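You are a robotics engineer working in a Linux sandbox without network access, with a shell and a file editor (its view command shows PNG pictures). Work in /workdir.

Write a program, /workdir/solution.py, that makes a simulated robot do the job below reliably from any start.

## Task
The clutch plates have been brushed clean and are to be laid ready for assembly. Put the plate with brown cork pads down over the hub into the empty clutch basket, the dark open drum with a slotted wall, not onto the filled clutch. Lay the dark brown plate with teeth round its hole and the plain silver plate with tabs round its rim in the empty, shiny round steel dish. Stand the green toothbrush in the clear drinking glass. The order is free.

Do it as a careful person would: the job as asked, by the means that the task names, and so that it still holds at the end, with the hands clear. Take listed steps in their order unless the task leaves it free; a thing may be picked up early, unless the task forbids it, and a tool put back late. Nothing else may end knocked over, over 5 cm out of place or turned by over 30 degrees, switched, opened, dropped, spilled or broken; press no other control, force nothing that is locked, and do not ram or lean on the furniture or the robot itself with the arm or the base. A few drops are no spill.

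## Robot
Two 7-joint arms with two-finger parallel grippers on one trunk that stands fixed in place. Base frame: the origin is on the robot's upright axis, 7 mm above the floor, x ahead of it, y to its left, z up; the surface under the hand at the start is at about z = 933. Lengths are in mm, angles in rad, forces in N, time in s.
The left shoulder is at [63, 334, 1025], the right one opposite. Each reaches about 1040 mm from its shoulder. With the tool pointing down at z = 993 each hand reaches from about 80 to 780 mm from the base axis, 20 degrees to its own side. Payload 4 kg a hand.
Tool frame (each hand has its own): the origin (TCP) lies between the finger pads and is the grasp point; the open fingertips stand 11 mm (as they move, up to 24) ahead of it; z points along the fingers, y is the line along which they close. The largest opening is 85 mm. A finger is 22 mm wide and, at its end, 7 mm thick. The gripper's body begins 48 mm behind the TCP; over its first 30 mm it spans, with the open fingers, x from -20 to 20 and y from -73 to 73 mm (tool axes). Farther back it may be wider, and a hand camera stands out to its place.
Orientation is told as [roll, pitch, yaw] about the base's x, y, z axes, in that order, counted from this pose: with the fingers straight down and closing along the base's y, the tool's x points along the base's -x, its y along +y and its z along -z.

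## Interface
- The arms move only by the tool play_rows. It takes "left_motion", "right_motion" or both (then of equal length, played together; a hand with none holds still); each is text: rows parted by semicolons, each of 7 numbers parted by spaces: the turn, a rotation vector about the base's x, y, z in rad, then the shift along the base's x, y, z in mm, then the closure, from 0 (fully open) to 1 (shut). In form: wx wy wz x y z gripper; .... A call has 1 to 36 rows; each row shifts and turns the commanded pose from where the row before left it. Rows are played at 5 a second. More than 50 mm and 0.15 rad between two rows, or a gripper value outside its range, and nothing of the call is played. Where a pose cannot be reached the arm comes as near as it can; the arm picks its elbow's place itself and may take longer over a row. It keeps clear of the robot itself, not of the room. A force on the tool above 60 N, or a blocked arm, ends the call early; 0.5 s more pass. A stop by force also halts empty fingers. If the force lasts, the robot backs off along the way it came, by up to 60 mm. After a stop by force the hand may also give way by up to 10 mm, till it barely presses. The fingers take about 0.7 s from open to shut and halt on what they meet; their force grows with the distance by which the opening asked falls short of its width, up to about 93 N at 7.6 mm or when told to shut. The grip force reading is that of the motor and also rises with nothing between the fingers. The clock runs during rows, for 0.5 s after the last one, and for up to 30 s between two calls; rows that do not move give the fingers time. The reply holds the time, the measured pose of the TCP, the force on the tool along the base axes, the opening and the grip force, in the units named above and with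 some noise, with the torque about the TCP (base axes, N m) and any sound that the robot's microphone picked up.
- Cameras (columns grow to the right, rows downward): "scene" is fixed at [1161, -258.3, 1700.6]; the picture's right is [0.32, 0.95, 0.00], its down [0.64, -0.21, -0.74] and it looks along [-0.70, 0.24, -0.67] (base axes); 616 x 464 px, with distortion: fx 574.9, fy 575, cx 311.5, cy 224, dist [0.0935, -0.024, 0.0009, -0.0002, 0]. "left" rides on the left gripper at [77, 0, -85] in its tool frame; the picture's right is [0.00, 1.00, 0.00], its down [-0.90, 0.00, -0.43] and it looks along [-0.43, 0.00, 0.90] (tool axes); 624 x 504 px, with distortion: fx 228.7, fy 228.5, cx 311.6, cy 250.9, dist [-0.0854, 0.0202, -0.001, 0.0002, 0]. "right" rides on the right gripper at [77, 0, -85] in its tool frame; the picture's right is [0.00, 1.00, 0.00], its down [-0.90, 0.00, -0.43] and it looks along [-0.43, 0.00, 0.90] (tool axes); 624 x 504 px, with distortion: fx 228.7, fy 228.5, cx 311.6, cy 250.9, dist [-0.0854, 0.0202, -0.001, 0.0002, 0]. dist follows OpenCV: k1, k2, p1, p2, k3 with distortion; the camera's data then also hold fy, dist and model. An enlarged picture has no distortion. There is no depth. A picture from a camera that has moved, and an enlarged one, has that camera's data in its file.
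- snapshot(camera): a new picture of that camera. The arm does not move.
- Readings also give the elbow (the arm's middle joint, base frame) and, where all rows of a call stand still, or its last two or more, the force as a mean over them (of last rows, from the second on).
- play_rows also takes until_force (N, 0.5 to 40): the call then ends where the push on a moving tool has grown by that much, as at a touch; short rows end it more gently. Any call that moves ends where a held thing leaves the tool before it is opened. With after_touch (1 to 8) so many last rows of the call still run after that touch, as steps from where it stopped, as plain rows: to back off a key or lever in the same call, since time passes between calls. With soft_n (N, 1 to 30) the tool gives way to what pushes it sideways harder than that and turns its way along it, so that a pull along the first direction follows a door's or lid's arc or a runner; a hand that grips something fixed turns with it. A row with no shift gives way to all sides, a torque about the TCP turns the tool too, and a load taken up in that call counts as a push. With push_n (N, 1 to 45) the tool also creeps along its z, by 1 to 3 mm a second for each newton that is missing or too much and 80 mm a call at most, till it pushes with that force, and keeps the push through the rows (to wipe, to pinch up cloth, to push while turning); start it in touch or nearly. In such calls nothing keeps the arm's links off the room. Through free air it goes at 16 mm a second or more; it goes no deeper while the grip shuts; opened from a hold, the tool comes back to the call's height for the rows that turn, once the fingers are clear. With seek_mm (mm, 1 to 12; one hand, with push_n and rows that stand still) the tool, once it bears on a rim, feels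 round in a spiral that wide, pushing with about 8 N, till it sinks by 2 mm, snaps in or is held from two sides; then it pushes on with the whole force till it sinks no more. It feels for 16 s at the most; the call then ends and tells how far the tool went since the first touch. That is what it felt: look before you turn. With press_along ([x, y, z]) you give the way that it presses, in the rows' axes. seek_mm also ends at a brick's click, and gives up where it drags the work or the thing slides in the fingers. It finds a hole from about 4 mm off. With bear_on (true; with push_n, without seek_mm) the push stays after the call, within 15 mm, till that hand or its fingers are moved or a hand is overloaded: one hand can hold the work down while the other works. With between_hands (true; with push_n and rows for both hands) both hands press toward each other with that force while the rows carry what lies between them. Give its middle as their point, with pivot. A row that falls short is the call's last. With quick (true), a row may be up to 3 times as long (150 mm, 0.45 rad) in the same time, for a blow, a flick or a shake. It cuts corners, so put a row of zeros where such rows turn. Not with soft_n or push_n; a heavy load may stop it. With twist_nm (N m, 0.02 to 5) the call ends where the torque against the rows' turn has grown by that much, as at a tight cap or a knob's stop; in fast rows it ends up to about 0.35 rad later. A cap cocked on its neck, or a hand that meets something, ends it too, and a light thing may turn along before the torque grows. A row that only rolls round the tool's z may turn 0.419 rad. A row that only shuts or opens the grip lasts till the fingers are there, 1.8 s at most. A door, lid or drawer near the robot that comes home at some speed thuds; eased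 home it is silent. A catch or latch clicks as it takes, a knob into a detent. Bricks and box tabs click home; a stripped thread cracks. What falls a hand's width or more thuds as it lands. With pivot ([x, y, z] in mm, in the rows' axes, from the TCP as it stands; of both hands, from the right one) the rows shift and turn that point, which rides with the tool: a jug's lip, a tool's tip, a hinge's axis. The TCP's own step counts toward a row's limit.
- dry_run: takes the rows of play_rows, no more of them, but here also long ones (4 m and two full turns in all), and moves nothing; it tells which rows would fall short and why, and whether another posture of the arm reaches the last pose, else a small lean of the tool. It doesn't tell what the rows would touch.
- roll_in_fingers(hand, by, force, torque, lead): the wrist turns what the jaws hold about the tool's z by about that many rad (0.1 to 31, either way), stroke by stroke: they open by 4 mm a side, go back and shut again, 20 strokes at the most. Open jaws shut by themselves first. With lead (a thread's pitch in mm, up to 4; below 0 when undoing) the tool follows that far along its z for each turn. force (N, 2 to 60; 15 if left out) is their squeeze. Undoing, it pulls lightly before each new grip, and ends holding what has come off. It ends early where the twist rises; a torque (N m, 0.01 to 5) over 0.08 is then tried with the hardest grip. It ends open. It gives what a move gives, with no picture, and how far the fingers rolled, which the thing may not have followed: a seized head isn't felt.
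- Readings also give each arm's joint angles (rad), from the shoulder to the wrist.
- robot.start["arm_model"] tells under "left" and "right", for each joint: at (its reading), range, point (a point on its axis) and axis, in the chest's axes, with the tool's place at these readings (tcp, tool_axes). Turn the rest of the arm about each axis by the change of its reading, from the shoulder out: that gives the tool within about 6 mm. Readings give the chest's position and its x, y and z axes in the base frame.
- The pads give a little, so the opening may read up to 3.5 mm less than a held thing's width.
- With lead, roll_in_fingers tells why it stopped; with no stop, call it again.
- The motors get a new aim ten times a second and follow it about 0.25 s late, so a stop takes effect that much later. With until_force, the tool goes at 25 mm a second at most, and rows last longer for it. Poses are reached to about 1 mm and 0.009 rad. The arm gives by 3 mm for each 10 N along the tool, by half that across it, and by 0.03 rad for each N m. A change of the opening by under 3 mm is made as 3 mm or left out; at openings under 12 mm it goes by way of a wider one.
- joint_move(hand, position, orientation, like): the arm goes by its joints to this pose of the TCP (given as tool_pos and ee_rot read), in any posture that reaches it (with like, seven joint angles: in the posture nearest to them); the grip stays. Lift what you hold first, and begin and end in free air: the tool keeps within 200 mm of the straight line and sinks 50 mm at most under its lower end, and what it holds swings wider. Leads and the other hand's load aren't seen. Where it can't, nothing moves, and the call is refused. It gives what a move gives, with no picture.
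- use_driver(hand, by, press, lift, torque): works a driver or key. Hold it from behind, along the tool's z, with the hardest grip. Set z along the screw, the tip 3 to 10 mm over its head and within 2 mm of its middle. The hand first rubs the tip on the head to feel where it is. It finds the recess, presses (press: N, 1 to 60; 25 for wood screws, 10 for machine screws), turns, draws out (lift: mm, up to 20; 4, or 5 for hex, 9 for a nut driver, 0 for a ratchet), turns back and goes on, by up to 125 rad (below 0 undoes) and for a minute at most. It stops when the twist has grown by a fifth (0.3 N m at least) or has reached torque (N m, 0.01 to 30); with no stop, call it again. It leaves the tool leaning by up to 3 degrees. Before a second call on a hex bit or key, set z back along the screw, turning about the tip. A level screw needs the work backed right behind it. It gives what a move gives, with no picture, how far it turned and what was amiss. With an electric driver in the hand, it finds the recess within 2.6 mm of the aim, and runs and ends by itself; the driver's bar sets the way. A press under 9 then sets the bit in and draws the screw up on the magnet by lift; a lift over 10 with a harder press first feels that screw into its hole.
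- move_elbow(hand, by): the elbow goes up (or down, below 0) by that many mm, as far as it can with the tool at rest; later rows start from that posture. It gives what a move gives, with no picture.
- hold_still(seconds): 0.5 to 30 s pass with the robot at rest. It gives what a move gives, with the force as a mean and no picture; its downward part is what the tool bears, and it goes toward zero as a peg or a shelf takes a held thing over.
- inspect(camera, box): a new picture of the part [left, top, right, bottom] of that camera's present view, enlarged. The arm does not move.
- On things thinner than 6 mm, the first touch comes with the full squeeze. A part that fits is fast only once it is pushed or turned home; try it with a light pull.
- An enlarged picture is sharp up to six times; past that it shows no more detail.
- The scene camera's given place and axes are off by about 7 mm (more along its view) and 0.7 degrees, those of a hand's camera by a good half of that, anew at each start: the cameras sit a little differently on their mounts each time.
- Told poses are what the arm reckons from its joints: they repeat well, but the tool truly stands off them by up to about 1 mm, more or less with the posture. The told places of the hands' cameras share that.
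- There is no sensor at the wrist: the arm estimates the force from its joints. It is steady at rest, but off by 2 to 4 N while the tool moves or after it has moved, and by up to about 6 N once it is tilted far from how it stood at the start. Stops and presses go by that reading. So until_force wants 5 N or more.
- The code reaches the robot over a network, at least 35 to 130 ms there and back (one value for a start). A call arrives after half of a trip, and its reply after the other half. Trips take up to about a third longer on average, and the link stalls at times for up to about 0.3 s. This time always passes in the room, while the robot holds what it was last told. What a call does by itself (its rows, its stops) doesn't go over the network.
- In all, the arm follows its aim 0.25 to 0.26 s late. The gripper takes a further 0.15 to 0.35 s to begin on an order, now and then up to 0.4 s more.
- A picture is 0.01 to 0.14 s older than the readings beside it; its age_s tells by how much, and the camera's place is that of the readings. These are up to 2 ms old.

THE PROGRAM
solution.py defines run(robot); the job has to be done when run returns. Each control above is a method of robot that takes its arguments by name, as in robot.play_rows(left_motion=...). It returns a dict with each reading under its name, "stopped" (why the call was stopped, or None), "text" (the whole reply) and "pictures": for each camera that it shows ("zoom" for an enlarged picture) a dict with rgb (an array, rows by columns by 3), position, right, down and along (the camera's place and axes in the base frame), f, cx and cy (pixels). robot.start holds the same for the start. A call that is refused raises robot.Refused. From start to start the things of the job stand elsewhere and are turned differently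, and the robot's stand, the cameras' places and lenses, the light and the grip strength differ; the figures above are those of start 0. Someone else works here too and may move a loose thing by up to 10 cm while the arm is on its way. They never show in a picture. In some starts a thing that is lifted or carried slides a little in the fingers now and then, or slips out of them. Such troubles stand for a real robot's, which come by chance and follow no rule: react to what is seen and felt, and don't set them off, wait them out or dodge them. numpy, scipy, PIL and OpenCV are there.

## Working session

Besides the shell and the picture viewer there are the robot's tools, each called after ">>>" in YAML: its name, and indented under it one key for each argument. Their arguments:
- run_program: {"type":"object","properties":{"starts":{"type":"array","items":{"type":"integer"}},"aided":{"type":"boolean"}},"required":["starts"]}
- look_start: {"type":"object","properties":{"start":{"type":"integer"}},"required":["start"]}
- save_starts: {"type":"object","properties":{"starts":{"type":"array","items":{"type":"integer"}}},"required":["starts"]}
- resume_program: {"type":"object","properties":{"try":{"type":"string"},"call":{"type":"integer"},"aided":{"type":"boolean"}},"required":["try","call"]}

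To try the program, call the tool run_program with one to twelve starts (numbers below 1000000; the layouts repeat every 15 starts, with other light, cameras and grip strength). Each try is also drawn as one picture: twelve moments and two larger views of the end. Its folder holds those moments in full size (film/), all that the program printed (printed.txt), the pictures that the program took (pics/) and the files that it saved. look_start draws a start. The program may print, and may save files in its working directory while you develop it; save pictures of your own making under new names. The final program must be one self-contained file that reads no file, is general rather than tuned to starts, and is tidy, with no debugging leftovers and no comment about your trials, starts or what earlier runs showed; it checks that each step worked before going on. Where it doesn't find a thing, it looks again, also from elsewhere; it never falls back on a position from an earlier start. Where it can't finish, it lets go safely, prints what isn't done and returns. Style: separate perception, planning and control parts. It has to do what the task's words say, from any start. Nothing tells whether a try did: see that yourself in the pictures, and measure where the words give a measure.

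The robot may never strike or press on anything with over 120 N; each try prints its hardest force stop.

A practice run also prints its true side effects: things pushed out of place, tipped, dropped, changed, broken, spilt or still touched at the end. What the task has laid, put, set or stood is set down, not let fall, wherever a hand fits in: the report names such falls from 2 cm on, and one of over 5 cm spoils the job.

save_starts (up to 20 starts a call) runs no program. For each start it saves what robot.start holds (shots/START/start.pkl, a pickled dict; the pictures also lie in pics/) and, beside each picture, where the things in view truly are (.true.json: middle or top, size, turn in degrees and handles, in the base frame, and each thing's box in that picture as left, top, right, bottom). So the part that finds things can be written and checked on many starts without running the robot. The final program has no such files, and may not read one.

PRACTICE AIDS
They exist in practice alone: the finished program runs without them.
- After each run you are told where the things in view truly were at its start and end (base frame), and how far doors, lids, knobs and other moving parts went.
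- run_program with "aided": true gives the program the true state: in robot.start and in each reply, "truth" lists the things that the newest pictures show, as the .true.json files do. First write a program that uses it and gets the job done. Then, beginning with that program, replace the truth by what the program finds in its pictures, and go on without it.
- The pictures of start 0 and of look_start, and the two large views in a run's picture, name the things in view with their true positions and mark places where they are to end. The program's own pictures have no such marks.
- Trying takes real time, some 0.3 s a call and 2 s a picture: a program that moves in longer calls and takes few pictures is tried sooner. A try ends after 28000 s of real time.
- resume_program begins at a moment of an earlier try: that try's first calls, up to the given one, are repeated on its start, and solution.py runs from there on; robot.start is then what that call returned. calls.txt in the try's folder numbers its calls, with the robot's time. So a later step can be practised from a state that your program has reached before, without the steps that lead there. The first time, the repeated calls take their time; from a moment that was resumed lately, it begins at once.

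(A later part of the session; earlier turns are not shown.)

```bash
cd /workdir && cat src/a_geometry.py src/b_perception.py
```

```text
"""Lay three clutch plates ready for assembly and stand a toothbrush in a glass.

The file has four parts: geometry, perception (outline models fitted to the hand cameras'
pictures), planning (grips and poses that are in reach and clear of the things) and control.
Lengths are in mm and angles in rad. A thing's frame lies in the middle of its underside.
"""
import itertools
from contextlib import suppress
from dataclasses import dataclass, replace

import cv2
import numpy as np
from scipy import ndimage
from scipy.optimize import least_squares
from scipy.spatial.transform import Rotation

# ======================================================================================
# Geometry
# ======================================================================================

UP = np.array([0.0, 0.0, 1.0])
DEG = np.pi / 180

CORK, TABBED, TOOTHED = "cork plate", "tabbed plate", "toothed plate"
BASKET, DISH, GLASS, BRUSH = "clutch basket", "steel dish", "glass", "toothbrush"
PLATES = (CORK, TABBED, TOOTHED)
GOALS = {TABBED: DISH, TOOTHED: DISH, CORK: BASKET, BRUSH: GLASS}

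# The things' models; each is scaled to the size at which it is seen.
WALL_TOP, HUB_TOP = 27.6, 52.3
DISH_FLOOR, GLASS_FLOOR, GLASS_TOP = 14.0, 15.0, 91.0
BRUSH_HALF, BRUSH_AXIS = 94.5, 6.0


def norm(v):
    return np.linalg.norm(v, axis=-1)


def unit(v):
    v = np.asarray(v, float)
    return v / np.maximum(norm(v), 1e-9)[..., None]


def heading(angle):
    """The level unit vector at this angle from x."""
    angle = np.asarray(angle, float)
    return np.stack([np.cos(angle), np.sin(angle), np.zeros_like(angle)], -1)


def bearing(v):
    return np.arctan2(v[..., 1], v[..., 0])


def wrap(angle, period=2 * np.pi):
    return (angle + period / 2) % period - period / 2


def turn(vector):
    return Rotation.from_rotvec(vector).as_matrix()


def turn_vector(matrix):
    return Rotation.from_matrix(matrix).as_rotvec()


def swing(a, b):
    """The shortest turn from direction a to direction b, as a rotation vector."""
    axis = np.cross(a, b)
    return unit(axis) * np.arctan2(norm(axis), np.dot(a, b))


def axes(x, z):
    """The rotation whose third axis is z and whose first comes nearest to x."""
    z = unit(z)
    x = unit(x - z * np.dot(x, z))
    return np.stack([x, np.cross(z, x), z], 1)


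class Pose:
    def __init__(self, p, R=None):
        self.p = np.array(p, float)
        self.R = np.eye(3) if R is None else np.array(R, float)

    def __matmul__(self, other):
        return Pose(self.world(other.p), self.R @ other.R)

    def inverse(self):
        return Pose(-self.p @ self.R, self.R.T)

    def world(self, points):
        return np.asarray(points, float) @ self.R.T + self.p

    def local(self, points):
        return (np.asarray(points, float) - self.p) @ self.R

    def moved(self, shift):
        return Pose(self.p + shift, self.R)

    def raised(self, height):
        return self.moved(UP * height)

    def turned(self, vector, about):
        R = turn(vector)
        return Pose(about + R @ (self.p - about), R @ self.R)

    def flat(self):
        return Pose(self.p, turn(UP * self.yaw))

    def angle_to(self, other):
        return norm(turn_vector(other.R @ self.R.T))

    @property
    def yaw(self):
        return bearing(self.R[:, 0])

    @property
    def tilt(self):
        return norm(swing(UP, self.R[:, 2]))


@dataclass
class Thing:
    """Where something is, how large against its model, and whether it may lie askew."""

    kind: str
    pose: Pose
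    scale: float = 1.0
    askew: bool = False

    @property
    def p(self):
        return self.pose.p

    def at(self, pose, **changes):
        return replace(self, pose=pose, **changes)


def fingertip(gap):
    """How far the fingertips stand ahead of the tool's origin at this opening."""
    return np.sqrt(57.5 ** 2 - (gap / 2 - 5.7) ** 2) - 33.4


def hand_balls(gap, webbed=True):
    """The hand as balls (x, y, z, radius) in the tool frame: its fingers, and all the rest.

    webbed fills the hollow in the back of each finger, to be on the safe side.
    """

    def bar(a, b, radius, xs):
        count = 2 + int(norm(np.subtract(a, b)) / max(radius, 5.0))
        return [(x, side * y, z, radius) for y, z in np.linspace(a, b, count)
                for x in xs for side in (-1, 1)]

    y, z = gap / 2, fingertip(gap)
    pivot, heel = (y + 7.5, z - 44.7), (y + 25.5, z - 51.2)
    fingers = (bar((y, z), (y, z - 37), 0, np.linspace(-11, 11, 5))
               + bar((y + 7, z), (y + 7, z - 37), 0, np.linspace(-11, 11, 5))
               + bar((y + 7.5, z - 10), heel if webbed else pivot, 6, (-3, 3)))
    rest = (bar(pivot, (13.2, -78), 6.5, (-15, 0, 15))
            + bar(pivot, heel, 6.5, (0,))
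            + bar(heel, (55 + gap / 12, -64 - gap / 3.6), 6.5, (-9, 9))
            + bar((0, -60), (31, -60), 12, (-12, 0, 12))
            + bar((0, -80), (50, -80), 14, (-14, 0, 14))
            + bar((0, -74), (11, -74), 8, (-47, -35))
            + bar((0, -90), (5, -100), 14, (-40,))
            + bar((0, -98), (0, -125), 19, (83,))
            + bar((0, -150), (22, -150), 26, (52,))
            + bar((0, -130), (0, -310), 47, (0,)))
    return np.array(fingers), np.array(rest)


# ======================================================================================
# Perception
# ======================================================================================


def arc(radius, height, start=0.0, end=360.0, spacing=2.0):
    """Edge points (x, y, z, direction) along a circle round the thing's axis."""
    count = max(2, int(radius * (end - start) * DEG / spacing))
    angles = (start + (end - start) * (np.arange(count) + 0.5) / count) * DEG
    return np.c_[radius * heading(angles) + UP * height, angles + np.pi / 2]


def stroke(a, b, height, spacing=1.0):
    """Edge points along a level straight line."""
    along = np.subtract(b, a)
    points = np.linspace(a, b, 2 + int(norm(along) / spacing))
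    return np.c_[points, np.tile((height, bearing(along)), (len(points), 1))]


def repeated(count, *edges):
    """Edges repeated evenly round the thing's axis."""
    edges = np.vstack(edges)
    return np.vstack([np.c_[edges[:, :3] @ turn(UP * angle).T, edges[:, 3] + angle]
                      for angle in np.arange(count) * 2 * np.pi / count])


def flanks(inner, outer, height, spacing=1.0):
    """The line between two (radius, degrees) points, and its mirror image in the x axis."""
    return np.vstack([stroke(*(radius * heading(side * angle * DEG)[:2]
                               for radius, angle in (inner, outer)), height, spacing)
                      for side in (-1, 1)])


def tabbed_ring(height):
    return [arc(29.1, height, spacing=1.5),
            repeated(6, arc(50, height, 9, 51), stroke((55.1, -6), (55.1, 6), height, 2),
                     flanks((51, 7.45), (54.6, 7.75), height))]


def brush_sides(margin=0.0):
    """Edge points round the handle and the neck, this far outside them."""
    profile = np.array([(-94.5 - margin, -margin), (-94 - margin, 3), (-88, 5.7), (-80, 7),
                        (-65, 7.5), (-45, 6.5), (-28, 5.8), (-20, 6.5), (0, 6.7), (10, 5.8),
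                        (20, 4.5), (30, 3.7), (45, 3), (58, 3.3), (64, 5.6)]) + (0, margin)
    return np.vstack([stroke(a * (1, side), b * (1, side), BRUSH_AXIS, 9)
                      for a, b in itertools.pairwise(profile) for side in (-1, 1)])


class Outline:
    """A thing's edges: rough ones to search for, and all of them to fit.

    period is the turn, in degrees, after which it looks the same; slack is how far, in mm,
    its edges may seem to lie off the model's; needs is the share of them that has to be found.
    """

    def __init__(self, rough, edges=None, period=0.0, slack=0.5, needs=0.62):
        self.edges = np.vstack(edges or rough)
        self.rough = np.vstack(rough)
        self.rough = self.rough[::1 + len(self.rough) // 100]
        self.period, self.slack, self.needs = period * DEG, slack, needs
        self.radius = norm(self.edges[:, :2]).max()
        self.middle = UP * self.edges[:, 2].mean()


HUB_EDGES = np.vstack([arc(7, HUB_TOP, spacing=0.8), arc(14.2, HUB_TOP, spacing=1.0)])
OUTLINES = {
    CORK: Outline([arc(29.1, 2.6), arc(37.4, 2.6), arc(50, 2.6)],
                  tabbed_ring(2.6) + [repeated(12, arc(37.4, 3.2, 3, 27),
                                               flanks((39, 1.7), (47, 1.7), 3.2, 3))], 60),
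    TABBED: Outline([arc(29.1, 1.6), arc(50, 1.6)], tabbed_ring(1.6), 60),
    TOOTHED: Outline([arc(26, 1.2), arc(50, 1.2)],
                     [arc(50, 1.2), repeated(24, arc(27.5, 1.2, 5, 10),
                                             flanks((25.2, 2.2), (26.6, 3.1), 1.2, 2))], 15),
    BASKET: Outline([HUB_EDGES, arc(52.6, WALL_TOP), arc(54.9, WALL_TOP)],
                    [HUB_EDGES,
                     repeated(6, arc(52.6, WALL_TOP, 11, 49), arc(54.9, WALL_TOP, 11, 49),
                              flanks((53.5, 9.05), (54, 9.05), WALL_TOP, 0.2))], 60),
    DISH: Outline([arc(74.3, 40.5)], slack=1.2, needs=0.86),
    GLASS: Outline([arc(39, GLASS_TOP), arc(36.7, GLASS_TOP)], slack=0.8, needs=0.78),
    BRUSH: Outline([brush_sides()], period=360, slack=2.5),
}
BAR_NEEDS = 0.58


def middle_of(thing):
    return thing.pose.world(OUTLINES[thing.kind].middle)


def sample(image, pixels):
    """The image's values at (column, row) places, given in one or two dimensions."""
    places = np.asarray(pixels, np.float32)
    values = cv2.remap(image, places.reshape(-1, places.shape[-2], 2), None, cv2.INTER_LINEAR)
    return values.reshape(places.shape[:-1] + image.shape[2:])


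def camera_pose(picture):
    return Pose(picture["position"], np.stack([picture[k] for k in ("right", "down", "along")], 1))


class View:
    """An enlarged picture of a hand camera, with the part that the hand hides masked.

    correction is where the camera truly sits in its told frame; balls are in the base frame.
    """

    def __init__(self, picture, correction, balls):
        self.told = camera_pose(picture)
        self.pose = self.told @ correction
        self.focus, self.centre = picture["f"], np.array([picture["cx"], picture["cy"]])
        self.rgb = np.asarray(picture["rgb"], np.float32)
        self.tone = np.log(cv2.GaussianBlur(self.rgb, (0, 0), 1.0) + 15)
        self.slopes = [cv2.Sobel(self.tone, cv2.CV_32F, *order, scale=1 / 8)
                       for order in ((1, 0), (0, 1))]
        self.grain = max(0.002, np.percentile(abs(self.slopes[0].mean(2)), 40))
        self.free = np.zeros(self.rgb.shape[:2], np.float32)
        self.free[4:-4, 4:-4] = 1
        self.hide(balls)

    def rays(self, pixels):
        flat = (np.asarray(pixels, float) - self.centre) / self.focus
        return unit(np.concatenate([flat, np.ones_like(flat[..., :1])], -1)) @ self.pose.R.T

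    def hide(self, balls):
        height, width = self.free.shape
        rays = self.rays(np.stack(np.meshgrid(np.arange(3, width, 6), np.arange(3, height, 6)), -1))
        offsets, radii = balls[:, :3] - self.pose.p, np.maximum(balls[:, 3] + 2, 4.5)
        ahead = offsets @ self.pose.R[:, 2] > radii + 5
        cosines = np.sqrt(1 - (radii[ahead] / norm(offsets[ahead])) ** 2)
        clear = np.all(rays @ unit(offsets[ahead]).T < cosines, -1)
        self.free *= cv2.resize(clear.astype(np.float32), (width, height))

    def project(self, points, pose=None):
        q = (pose or self.pose).local(points)
        return self.centre + self.focus * q[..., :2] / np.maximum(q[..., 2:], 5.0)

    def shows(self, pixels):
        return sample(self.free, pixels) > 0.5

    def pixel_size(self, point):
        return max(self.pose.local(point)[2], 20.0) / self.focus

    def overhead(self, plane, half, cell):
        """The tones and the free part on a square round a pose's origin; rows go along its y."""
        ticks = np.arange(-half, half + 1) * cell
        pixels = self.project(plane.world(np.stack(np.meshgrid(ticks, ticks, [0.0]), -1)[:, :, 0]))
        blur = max(0.3, 0.45 * cell / self.pixel_size(plane.p))
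        free = cv2.erode(self.shows(pixels).astype(np.float32), np.ones((3, 3), np.uint8))
        return sample(cv2.GaussianBlur(self.tone, (0, 0), blur), pixels), free

    def edge_field(self, middle, half, cell):
        """On a level square: the cosine and sine of twice each edge's angle, and the free part."""
        tone, free = self.overhead(Pose(middle), half, cell)
        gx, gy = (cv2.Scharr(tone, cv2.CV_32F, *order, scale=1 / 32) for order in ((1, 0), (0, 1)))
        xx, yy, xy = (gx * gx).mean(2), (gy * gy).mean(2), (gx * gy).mean(2)
        power, across = xx + yy, heading(np.arctan2(2 * xy, xx - yy) / 2)[..., :2]
        cells = np.stack(np.meshgrid(*[np.arange(len(power))] * 2), -1)
        crest = power >= 0.85 * np.maximum(sample(power, cells + across),
                                           sample(power, cells - across))
        field = np.dstack([yy - xx, -2 * xy]) * (crest * free / (power + 0.015 ** 2))[..., None]
        return np.dstack([1.3 * cv2.GaussianBlur(field, (0, 0), 0.7), free])

    def cast(self, points, level):
        """Where the points seem to lie on a level plane, and how enlarged."""
        zoom = (level - self.pose.p[2]) / (points[:, 2:] - self.pose.p[2])
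        return (self.pose.p + (points - self.pose.p) * zoom)[:, :2], zoom

    def at_level(self, thing, level):
        """The thing at another height, and so scaled that it looks the same from here."""
        (place,), ((zoom,),) = self.cast(thing.p[None], level)
        return thing.at(Pose([*place, level], thing.pose.R), scale=thing.scale * zoom)


def grid(span, step):
    ticks = np.arange(-int(span / step), int(span / step) + 1) * step
    return np.stack(np.meshgrid(ticks, ticks), -1).reshape(-1, 2).astype(np.float32)


def leaning_poses(place):
    """Poses of a plate that leans on something, with its lower edge at this place's height."""
    return [Pose(place + UP * 50 * np.sin(lean * DEG), turn(heading(azimuth) * lean * DEG))
            for lean in range(8, 50, 8)
            for azimuth in np.linspace(0, 2 * np.pi, 4 + lean // 3, endpoint=False)]


def search_circles(view, guess, span, heights, poses=()):
    """The likeliest places of a round thing within span of a guess.

    It is tried as the guess is tilted at all levels between two heights, and in the given poses.
    """
    outline = OUTLINES[guess.kind]
    cell = max(1.0, span / 89, 1.2 * view.pixel_size(guess.p))
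    depths = view.pose.p[2] - outline.middle[2] - np.array(heights)
    steps = 1 + int(1.3 * abs(np.log(depths[0] / depths[1])) * outline.radius / cell)
    levels = np.linspace(*heights, 2 * steps + 1)[1::2]
    middle = np.append(guess.p[:2], np.mean(heights)) + outline.middle
    half = int((1.1 * span + outline.radius + np.ptp(heights) / 2 + 15) / cell)
    field, shifts = view.edge_field(middle, half, cell), grid(span, cell)
    points = outline.rough[:, :3] * guess.scale
< truncated lines 370-416 >
... * DEG)
            cells = np.float32(points @ R[:2].T / cell + half)
            score = weights @ sample(field, cells[:, None] + shifts / cell)
            peak = score.argmax()
            shown = sample(free, cells + shifts[peak] / cell).mean()
            tries.append((score[peak], shown, pose @ Pose([*shifts[peak], 0], R)))
        score, shown, pose = max(tries, key=lambda entry: entry[0])
        span, sweep = 8, 4
    return guess.at(pose) if score / max(shown, 0.7) > BAR_NEEDS else None


def place_bar(views, brush, level):
    """The brush at the height and slope that fit all views, or None if none do.

    It comes as it was matched in the first view, which leaves these two open.
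    """
    points, weights = bar_pattern()
    cells = [view.pixel_size(brush.p) for view in views]
    fields = [cv2.GaussianBlur(light_bars(view.tone, cell) - 0.5, (0, 0), 1.2 / cell) * view.free
              for view, cell in zip(views, cells)]
    middle, along = middle_of(brush), brush.pose.R[:, 0]
    ray = middle - views[0].pose.p
    middles = np.array([middle + ray * (level + height - middle[2]) / ray[2] + along * shift
                        for height in np.arange(2, 75, 1.5) for shift in range(-30, 31, 3)])
    tries = []
    for slope, flip in itertools.product(np.arange(-44, 45, 2) * DEG, (1, -1)):
        x = flip * turn(unit(np.cross(ray, along)) * slope) @ along
        R = axes(x, UP - x * x[2])
        places = (points - UP * BRUSH_AXIS) @ R.T + middles[:, None]
        score = np.mean([sample(field, view.project(places)) @ weights
                         for view, field in zip(views, fields)], 0)
        tries.append((score.max(), Pose(middles[score.argmax()] - R[:, 2] * BRUSH_AXIS, R)))
    score, pose = max(tries, key=lambda entry: entry[0])
    if pose.tilt < 5 * DEG:
        pose = Pose([*pose.p[:2], level] if pose.p[2] < level + 7 else pose.p, pose.flat().R)
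    return brush.at(pose) if score > BAR_NEEDS else None


def search(view, guess, span, heights, fallen=False):
    """Places that are worth a closer look, the best first. A fallen thing may lie on others."""
    if guess.kind == BRUSH:
        guesses = [guess.at(guess.pose.raised(up)) for up in ((0, 25, 50) if fallen else (0,))]
        return list(filter(None, (search_bar(view, other, span) for other in guesses)))
    return search_circles(view, guess, span, heights, leaning_poses(guess.p) if fallen else ())


class Match:
    """A thing's model edges, each paired with the nearest clear edge in a view."""

    def __init__(self, view, thing, window, edges=None):
        outline = OUTLINES[thing.kind]
        edges = outline.edges if edges is None else edges
        self.view, self.thing = view, thing
        self.pixel = view.pixel_size(middle_of(thing))
        points = edges[:, :3] * thing.scale
        pixels = view.project(thing.pose.world(points))
        along = unit(view.project(thing.pose.world(points + heading(edges[:, 3]))) - pixels)
        normals = along[:, ::-1] * (1, -1)
        width = max(2.0, window / self.pixel)
        steps = np.arange(-int(3 * width), int(3 * width) + 1) / 2
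        places = pixels[:, None] + steps[:, None] * normals[:, None]
        slopes = np.stack([sample(slope, places) for slope in view.slopes], -1)
        across, beside = (np.sqrt(np.mean(np.einsum("nscd,nd->nsc", slopes, way) ** 2, -1))
                          for way in (normals, along))
        crest = (across == ndimage.maximum_filter1d(across, 5)) & (across > 2.2 * beside)
        crest &= (across > 3 * view.grain) & view.shows(places)
        crest[:, [0, -1]] = False
        pick = np.argmax(crest * np.sqrt(across) * np.exp(-(steps / width) ** 2), 1)
        self.shown = view.shows(pixels)
        self.offsets = np.where(crest.any(1), steps[pick] * self.pixel, np.inf)
        used = self.shown & np.isfinite(self.offsets)
        self.points, self.normals = edges[used, :3], normals[used]
        self.pixels = places[np.arange(len(pick)), pick][used]
        self.borne_out = used & (abs(self.offsets) <= max(outline.slack, 1.2 * self.pixel))
        self.support = self.borne_out.sum() / max(self.shown.sum(), 0.2 * len(edges))
        self.closeness = np.mean(used * np.exp(-(self.offsets / max(1.0, outline.slack)) ** 2))

    def misses(self, thing, camera=None):
        """How far, in mm, the edges of the thing so placed lie from those in the view."""
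        pixels = self.view.project(thing.pose.world(self.points * thing.scale), camera)
        return np.sum((pixels - self.pixels) * self.normals, 1) * self.pixel


def freedom(shift=20.0, rise=20.0, yaw=0.3, tilt=0.0, scale=0.0, mount=(0.0, 0.0)):
    """How far a fit may be expected to change each figure; 0 holds it."""
    return np.array([shift, shift, rise, tilt, tilt, yaw, scale, *np.repeat(mount, 3)])


def adjust(thing, matches, free, tolerance):
    """Place the thing (and the camera on its mount) to fit the matches in the least squares."""
    loose = free > 0
    loose[5] &= OUTLINES[thing.kind].period > 0

    def changed(x):
        change = np.zeros(len(free))
        change[loose] = x * free[loose]
        pose = Pose(thing.p + change[:3], turn(change[3:6]) @ thing.pose.R)
        return (thing.at(pose, scale=thing.scale * np.exp(change[6])),
                Pose(change[7:10], turn(change[10:])))

    def misses(x):
        placed, mount = changed(x)
        return np.concatenate([match.misses(placed, match.view.pose @ mount) for match in matches])

    def residuals(x):
        miss = misses(x)
        return np.r_[np.sign(miss) * tolerance * np.sqrt(np.log1p((miss / tolerance) ** 2)), 3 * x]

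    best = least_squares(residuals, np.zeros(loose.sum()), method="lm", ftol=1e-4).x
    return *changed(best), np.percentile(np.append(abs(misses(best)), 0), 80)


def fit(view, thing, free, windows=(1.5, 0.8, 0.5)):
    """Draw the model onto the view's edges, within ever narrower windows."""
    for window in windows:
        window = max(window, OUTLINES[thing.kind].slack)
        thing = adjust(thing, [Match(view, thing, window)], free, window / 2)[0]
    return Match(view, thing, OUTLINES[thing.kind].slack)


def best_turn(view, thing, yaws):
    """The thing turned about its own axis by whichever of these angles the view bears out best."""
    turned = [thing.at(thing.pose @ Pose(np.zeros(3), turn(UP * yaw))) for yaw in yaws]
    return max(turned, key=lambda other: Match(view, other, 1.2).closeness)


def turned_like(match, other):
    """The same match, with the thing turned by whole periods to lie nearest to another."""
    thing, outline = match.thing, OUTLINES[other.kind]
    spin = turn_vector(thing.pose.R.T @ other.pose.R)[2]
    whole = Pose(np.zeros(3), turn(UP * (spin - wrap(spin, outline.period))))
    return Match(match.view, thing.at(thing.pose @ whole), outline.slack)


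def tones_at(match, points):
    """The tones at points of a thing's model, where they show."""
    pixels = match.view.project(match.thing.pose.world(points * match.thing.scale))
    return sample(match.view.tone, pixels)[match.view.shows(pixels)]


def ring_tones(match, radii, height):
    return tones_at(match, np.vstack([arc(radius, height)[:, :3] for radius in radii]))


def looks_like_brush(match):
    """Whether a bar is lighter than its ground, and green in part unless it may have rolled over."""
    handle, ground = (tones_at(match, brush_sides(margin)[:, :3]) for margin in (-3, 14))
    if min(len(handle), len(ground)) < 10:
        return False
    red, green, blue = handle.T
    return (np.median(green) > np.percentile(ground[:, 1], 40) + 0.25
            and (match.thing.askew or np.mean(green - np.maximum(red, blue) > 0.2) > 0.1))


def has_cork(match):
    """Whether the outer part of a tabbed ring is much browner than its inner part."""
    outer, inner = ring_tones(match, (40, 43, 46), 3), ring_tones(match, (31.5, 34.5), 3)
    if min(len(outer), len(inner)) < 10:
        return False
    return np.median(outer[:, 0] - outer[:, 2]) - np.median(inner[:, 0] - inner[:, 2]) > 0.2


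def is_filled(match):
    """Whether a light plate covers a basket's well, which is dark when it is empty."""
    well, rim = ring_tones(match, (36, 40, 44), WALL_TOP), ring_tones(match, (53.7,), WALL_TOP)
    if min(len(well), len(rim)) < 10:
        return False
    return np.median(well) > np.median(rim) - 0.2


def is_clear(match):
    """Whether the ground shows through within a dark rim, as it does in a glass."""
    inside, rim, ground = (ring_tones(match, radii, GLASS_TOP)
                           for radii in (range(5, 31, 5), (38,), (44, 48)))
    if min(len(inside), len(rim), len(ground)) < 10:
        return False
    return (np.median(abs(inside - np.median(ground, 0))) < 0.3
            and np.median(rim) < np.median(inside) + 0.2)


def refine(view, thing):
    """Fit a thing that has been placed roughly and whose turn is not known yet."""
    outline = OUTLINES[thing.kind]
    if thing.kind == BRUSH:
        return Match(view, thing, outline.slack)
    free = freedom(tilt=0.15 * thing.askew)
    for window in (3.0, 1.5):
        thing = adjust(thing, [Match(view, thing, window, outline.rough)], free, window / 2)[0]
    if outline.period:
        thing = best_turn(view, thing, np.arange(-outline.period, outline.period, 3 * DEG) / 2)
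    return fit(view, thing, free)


def is_sound(match, shown=0.6):
    """Whether the view shows enough of the thing, and this thing rather than a like one."""
    thing = match.thing
    if match.support < OUTLINES[thing.kind].needs or match.shown.mean() < shown:
        return False
    if thing.kind == BRUSH:
        return looks_like_brush(match)
    return thing.kind not in (CORK, TABBED) or has_cork(match) == (thing.kind == CORK)


def recognise(view, guess, span, heights, shown=0.6):
    """The thing's best match near a guess, or None."""
    best = None
    for thing in search(view, guess, span, heights):
        match = refine(view, thing)
        if is_sound(match, shown) and not (best and best.support > match.support):
            best = match
        if best and best.support > 0.85:
            break
    return best


def is_likely(match):
    """Whether a match in a wide view is worth a closer look."""
    needs = max(0.45, OUTLINES[match.thing.kind].needs - 0.25)
    return match.support > needs and match.shown.mean() > 0.7


def identify(view, lead):
    """The match of a lead in a closer view; None if it is nothing, or only a like thing."""
    match = recognise(view, lead, 15, lead.p[2] + np.array([-15, 15]), shown=0.75)
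    if match and lead.kind == GLASS and not is_clear(match):
        return None
    basket = match if lead.kind == BASKET else None
    if match and lead.kind in PLATES:
        place = match.thing.p
        basket = recognise(view, Thing(BASKET, Pose(place)), 30, place[2] + np.array([-50, 0]))
    return None if basket and is_filled(basket) else match


def follow(view, plate):
    """Fit a plate that may have shifted, turned or tilted a little, or return None."""
    free = freedom(shift=5, rise=3, tilt=0.1)
    match = fit(view, plate, free)
    for tilt in itertools.product((0, -0.2, 0.2), repeat=2):
        if match.support > 0.85:
            break
        start = plate.at(plate.pose.turned([*tilt, 0], plate.p))
        start = fit(view, start, freedom(yaw=0, tilt=0.2), (8, 5, 3, 1.5)).thing
        other = fit(view, best_turn(view, start, np.arange(-24, 25, 1.5) * DEG), free)
        match = max(match, other, key=lambda m: m.support)
    return match if is_sound(match, 0.25) else None


def follow_goal(view, goal):
    """A goal under the hand, fitted to the little that shows of it; None if it is not there."""
    edges, fitted = HUB_EDGES if goal.kind == BASKET else None, goal
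    if Match(view, goal, 1.2, edges).shown.mean() < 0.25:
        return goal
    for window in (4.0, 2.0, 1.2):
        match = Match(view, fitted, window, edges)
        fitted = adjust(fitted, [match], freedom(2, 0, 0), window / 2)[0]
    return fitted if Match(view, fitted, 1.2, edges).support > 0.55 else None


def find_block(view, plate, level):
    """The block under a raised plate, as its pose and its half length, half width and height.

    It is the rectangle that is lighter than its ground and has the tone seen in the plate's hole.
    """
    half, cell = 55, 2.5
    tone, free = view.overhead(Pose(plate.p), half, cell)
    places = np.stack(np.meshgrid(*[np.arange(-half, half + 1)] * 2), -1)
    radii = norm(places) * cell / plate.scale
    free *= (radii < 22) | (radii > OUTLINES[plate.kind].radius + 2)
    unlike = np.mean((tone - np.median(tone[radii < 10], 0)) ** 2, 2)
    alike = (np.exp(-unlike / 0.22 ** 2) - 0.5) * free
    reaches = np.arange(3, 46)
    x0, x1, y0, y1 = np.ix_(half - reaches, half + reaches, half - reaches, half + reaches)
    best = []
    for yaw in np.arange(0, 90, 2) * DEG:
        cells = places @ turn(UP * yaw)[:2, :2].T + half
        slope_y, slope_x = np.gradient(sample(tone.mean(2), cells))
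        left, right, low, high = (
            np.cumsum((np.clip(slope / 0.06, 0, 1) - 0.5) * sample(free, cells), axis)
            for slope, axis in ((slope_x, 0), (-slope_x, 0), (slope_y, 1), (-slope_y, 1)))
        area = 0.3 * sample(alike, cells).cumsum(0).cumsum(1)
        score = (((area + right + high)[y1, x1] + (left - area - high)[y1, x0])
                 + ((low - area - right)[y0, x1] + (area - left - low)[y0, x0]))
        sides = reaches[list(np.unravel_index(score.argmax(), score.shape))] * cell
        best.append((score.max(), yaw, *sides))
    _, yaw, left, right, low, high = max(best)
    pose = Pose(np.append(plate.p[:2], level), turn(UP * yaw))
    pose @= Pose([(right - left) / 2, (high - low) / 2, 0])
    return pose, ((left + right) / 2 + 2, (low + high) / 2 + 2, plate.p[2] - level)


def standing_share(views, glass):
    """How much of a line that leans in the glass, at best, the views show as a light bar."""
    distances = []
    for view in views:
        pixel = view.pixel_size(glass.p + UP * 90)
        bars = ndimage.binary_opening(light_bars(view.tone, pixel) > 0.3, iterations=int(2 / pixel))
        distances.append(np.float32(ndimage.distance_transform_edt(~bars) * pixel))
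    along = np.arange(20, 150, 4)[:, None]
    leans = np.arange(15, 46, 2)[:, None, None] * DEG
    best = 0.0
    for azimuth, skew, offset in itertools.product(np.arange(0, 360, 4) * DEG,
                                                   (-0.5, -0.25, 0, 0.25, 0.5), (14, 22)):
        foot = glass.p + (UP * GLASS_FLOOR - heading(azimuth + skew) * offset) * glass.scale
        points = foot + along * (heading(azimuth) * np.sin(leans) + UP * np.cos(leans))
        light = [view.shows(view.project(points)) & (sample(distance, view.project(points)) < 3)
                 for view, distance in zip(views, distances)]
        best = max(best, np.mean(light, (0, 2)).max())
    return best
```

```bash
cd /workdir && sed -n 195,255p src/b_perception.py
```

```text
    middle = np.append(guess.p[:2], np.mean(heights)) + outline.middle
    half = int((1.1 * span + outline.radius + np.ptp(heights) / 2 + 15) / cell)
    field, shifts = view.edge_field(middle, half, cell), grid(span, cell)
    points = outline.rough[:, :3] * guess.scale
    found = []
    for pose in [*(guess.pose.raised(level - guess.p[2]) for level in levels), *poses]:
        places, zoom = view.cast(pose.world(points), middle[2])
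        along = view.cast(pose.world(points + heading(outline.rough[:, 3])), middle[2])[0] - places
        values = sample(field, np.float32((places - middle[:2]) / cell + half)[:, None]
                        + np.float32(zoom / cell)[:, None] * shifts)
        agreement = np.sum(values @ np.float32(heading(2 * bearing(along)))[..., None], 0)[:, 0]
        score = agreement / np.maximum(values[..., 2].sum(0), 0.7 * len(points))
        for _ in range(3):
            peak = score.argmax()
            found.append((guess.at(pose.moved([*shifts[peak], 0])), score[peak]))
            score[norm(shifts - shifts[peak]) < span / 8 + 4] = 0
    best = []
    for thing, score in sorted(found, key=lambda entry: -entry[1]):
        if score > 0.2 and all(norm((thing.p - other.p)[:2]) > span / 8 + 4
                               or thing.pose.angle_to(other.pose) > 0.3 for other in best):
            best.append(thing)
    return best[:8 if poses else 4]


def light_bars(tone, cell):
    """From 0 to 1, where something as narrow as the brush is lighter or greener than its ground."""
    disc = cv2.getStructuringElement(cv2.MORPH_ELLIPSE, (int(11 / cell) * 2 + 1,) * 2)
    return np.clip(cv2.morphologyEx(tone[..., 1].copy(), cv2.MORPH_TOPHAT, disc) / 0.3 - 0.6, 0, 1)


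def bar_pattern():
    """Points on the brush and round it, and weights that sum to 1 where only the first are light."""
    head = stroke((67, 0), (92, 0), BRUSH_AXIS, 3)
    beyond = repeated(2, stroke((98, 0), (118, 0), BRUSH_AXIS, 3))
    light, dark = np.vstack([brush_sides(-2.5), head]), np.vstack([brush_sides(2.5), beyond])
    weights = np.repeat([1 / len(light), -1 / len(dark)], [len(light), len(dark)])
    return np.vstack([light, dark])[:, :3], weights


def search_bar(view, guess, span):
    """The brush within span mm and as many degrees of a guess, in the guess's plane, or None."""
    points, weights = bar_pattern()
    pose, sweep = guess.pose, min(span, 90)
    flips = (0, 180) if span > 12 else (0,)
    for cell, step in ((2.5, 3), (0.7, 0.5)):
        half = int((span + 125) / cell)
        tone, free = view.overhead(pose @ Pose(UP * BRUSH_AXIS), half, cell)
        field = cv2.GaussianBlur(light_bars(tone, cell) - 0.5, (0, 0), 1.2 / cell) * free
        shifts, tries = grid(span, cell), []
        for yaw, flip in itertools.product(np.arange(-sweep, sweep, step), flips):
            R = turn(UP * (yaw + flip) * DEG)
            cells = np.float32(points @ R[:2].T / cell + half)
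            score = weights @ sample(field, cells[:, None] + shifts / cell)
            peak = score.argmax()
            shown = sample(free, cells + shifts[peak] / cell).mean()
            tries.append((score[peak], shown, pose @ Pose([*shifts[peak], 0], R)))
        score, shown, pose = max(tries, key=lambda entry: entry[0])
        span, sweep = 8, 4
    return guess.at(pose) if score / max(shown, 0.7) > BAR_NEEDS else None
```

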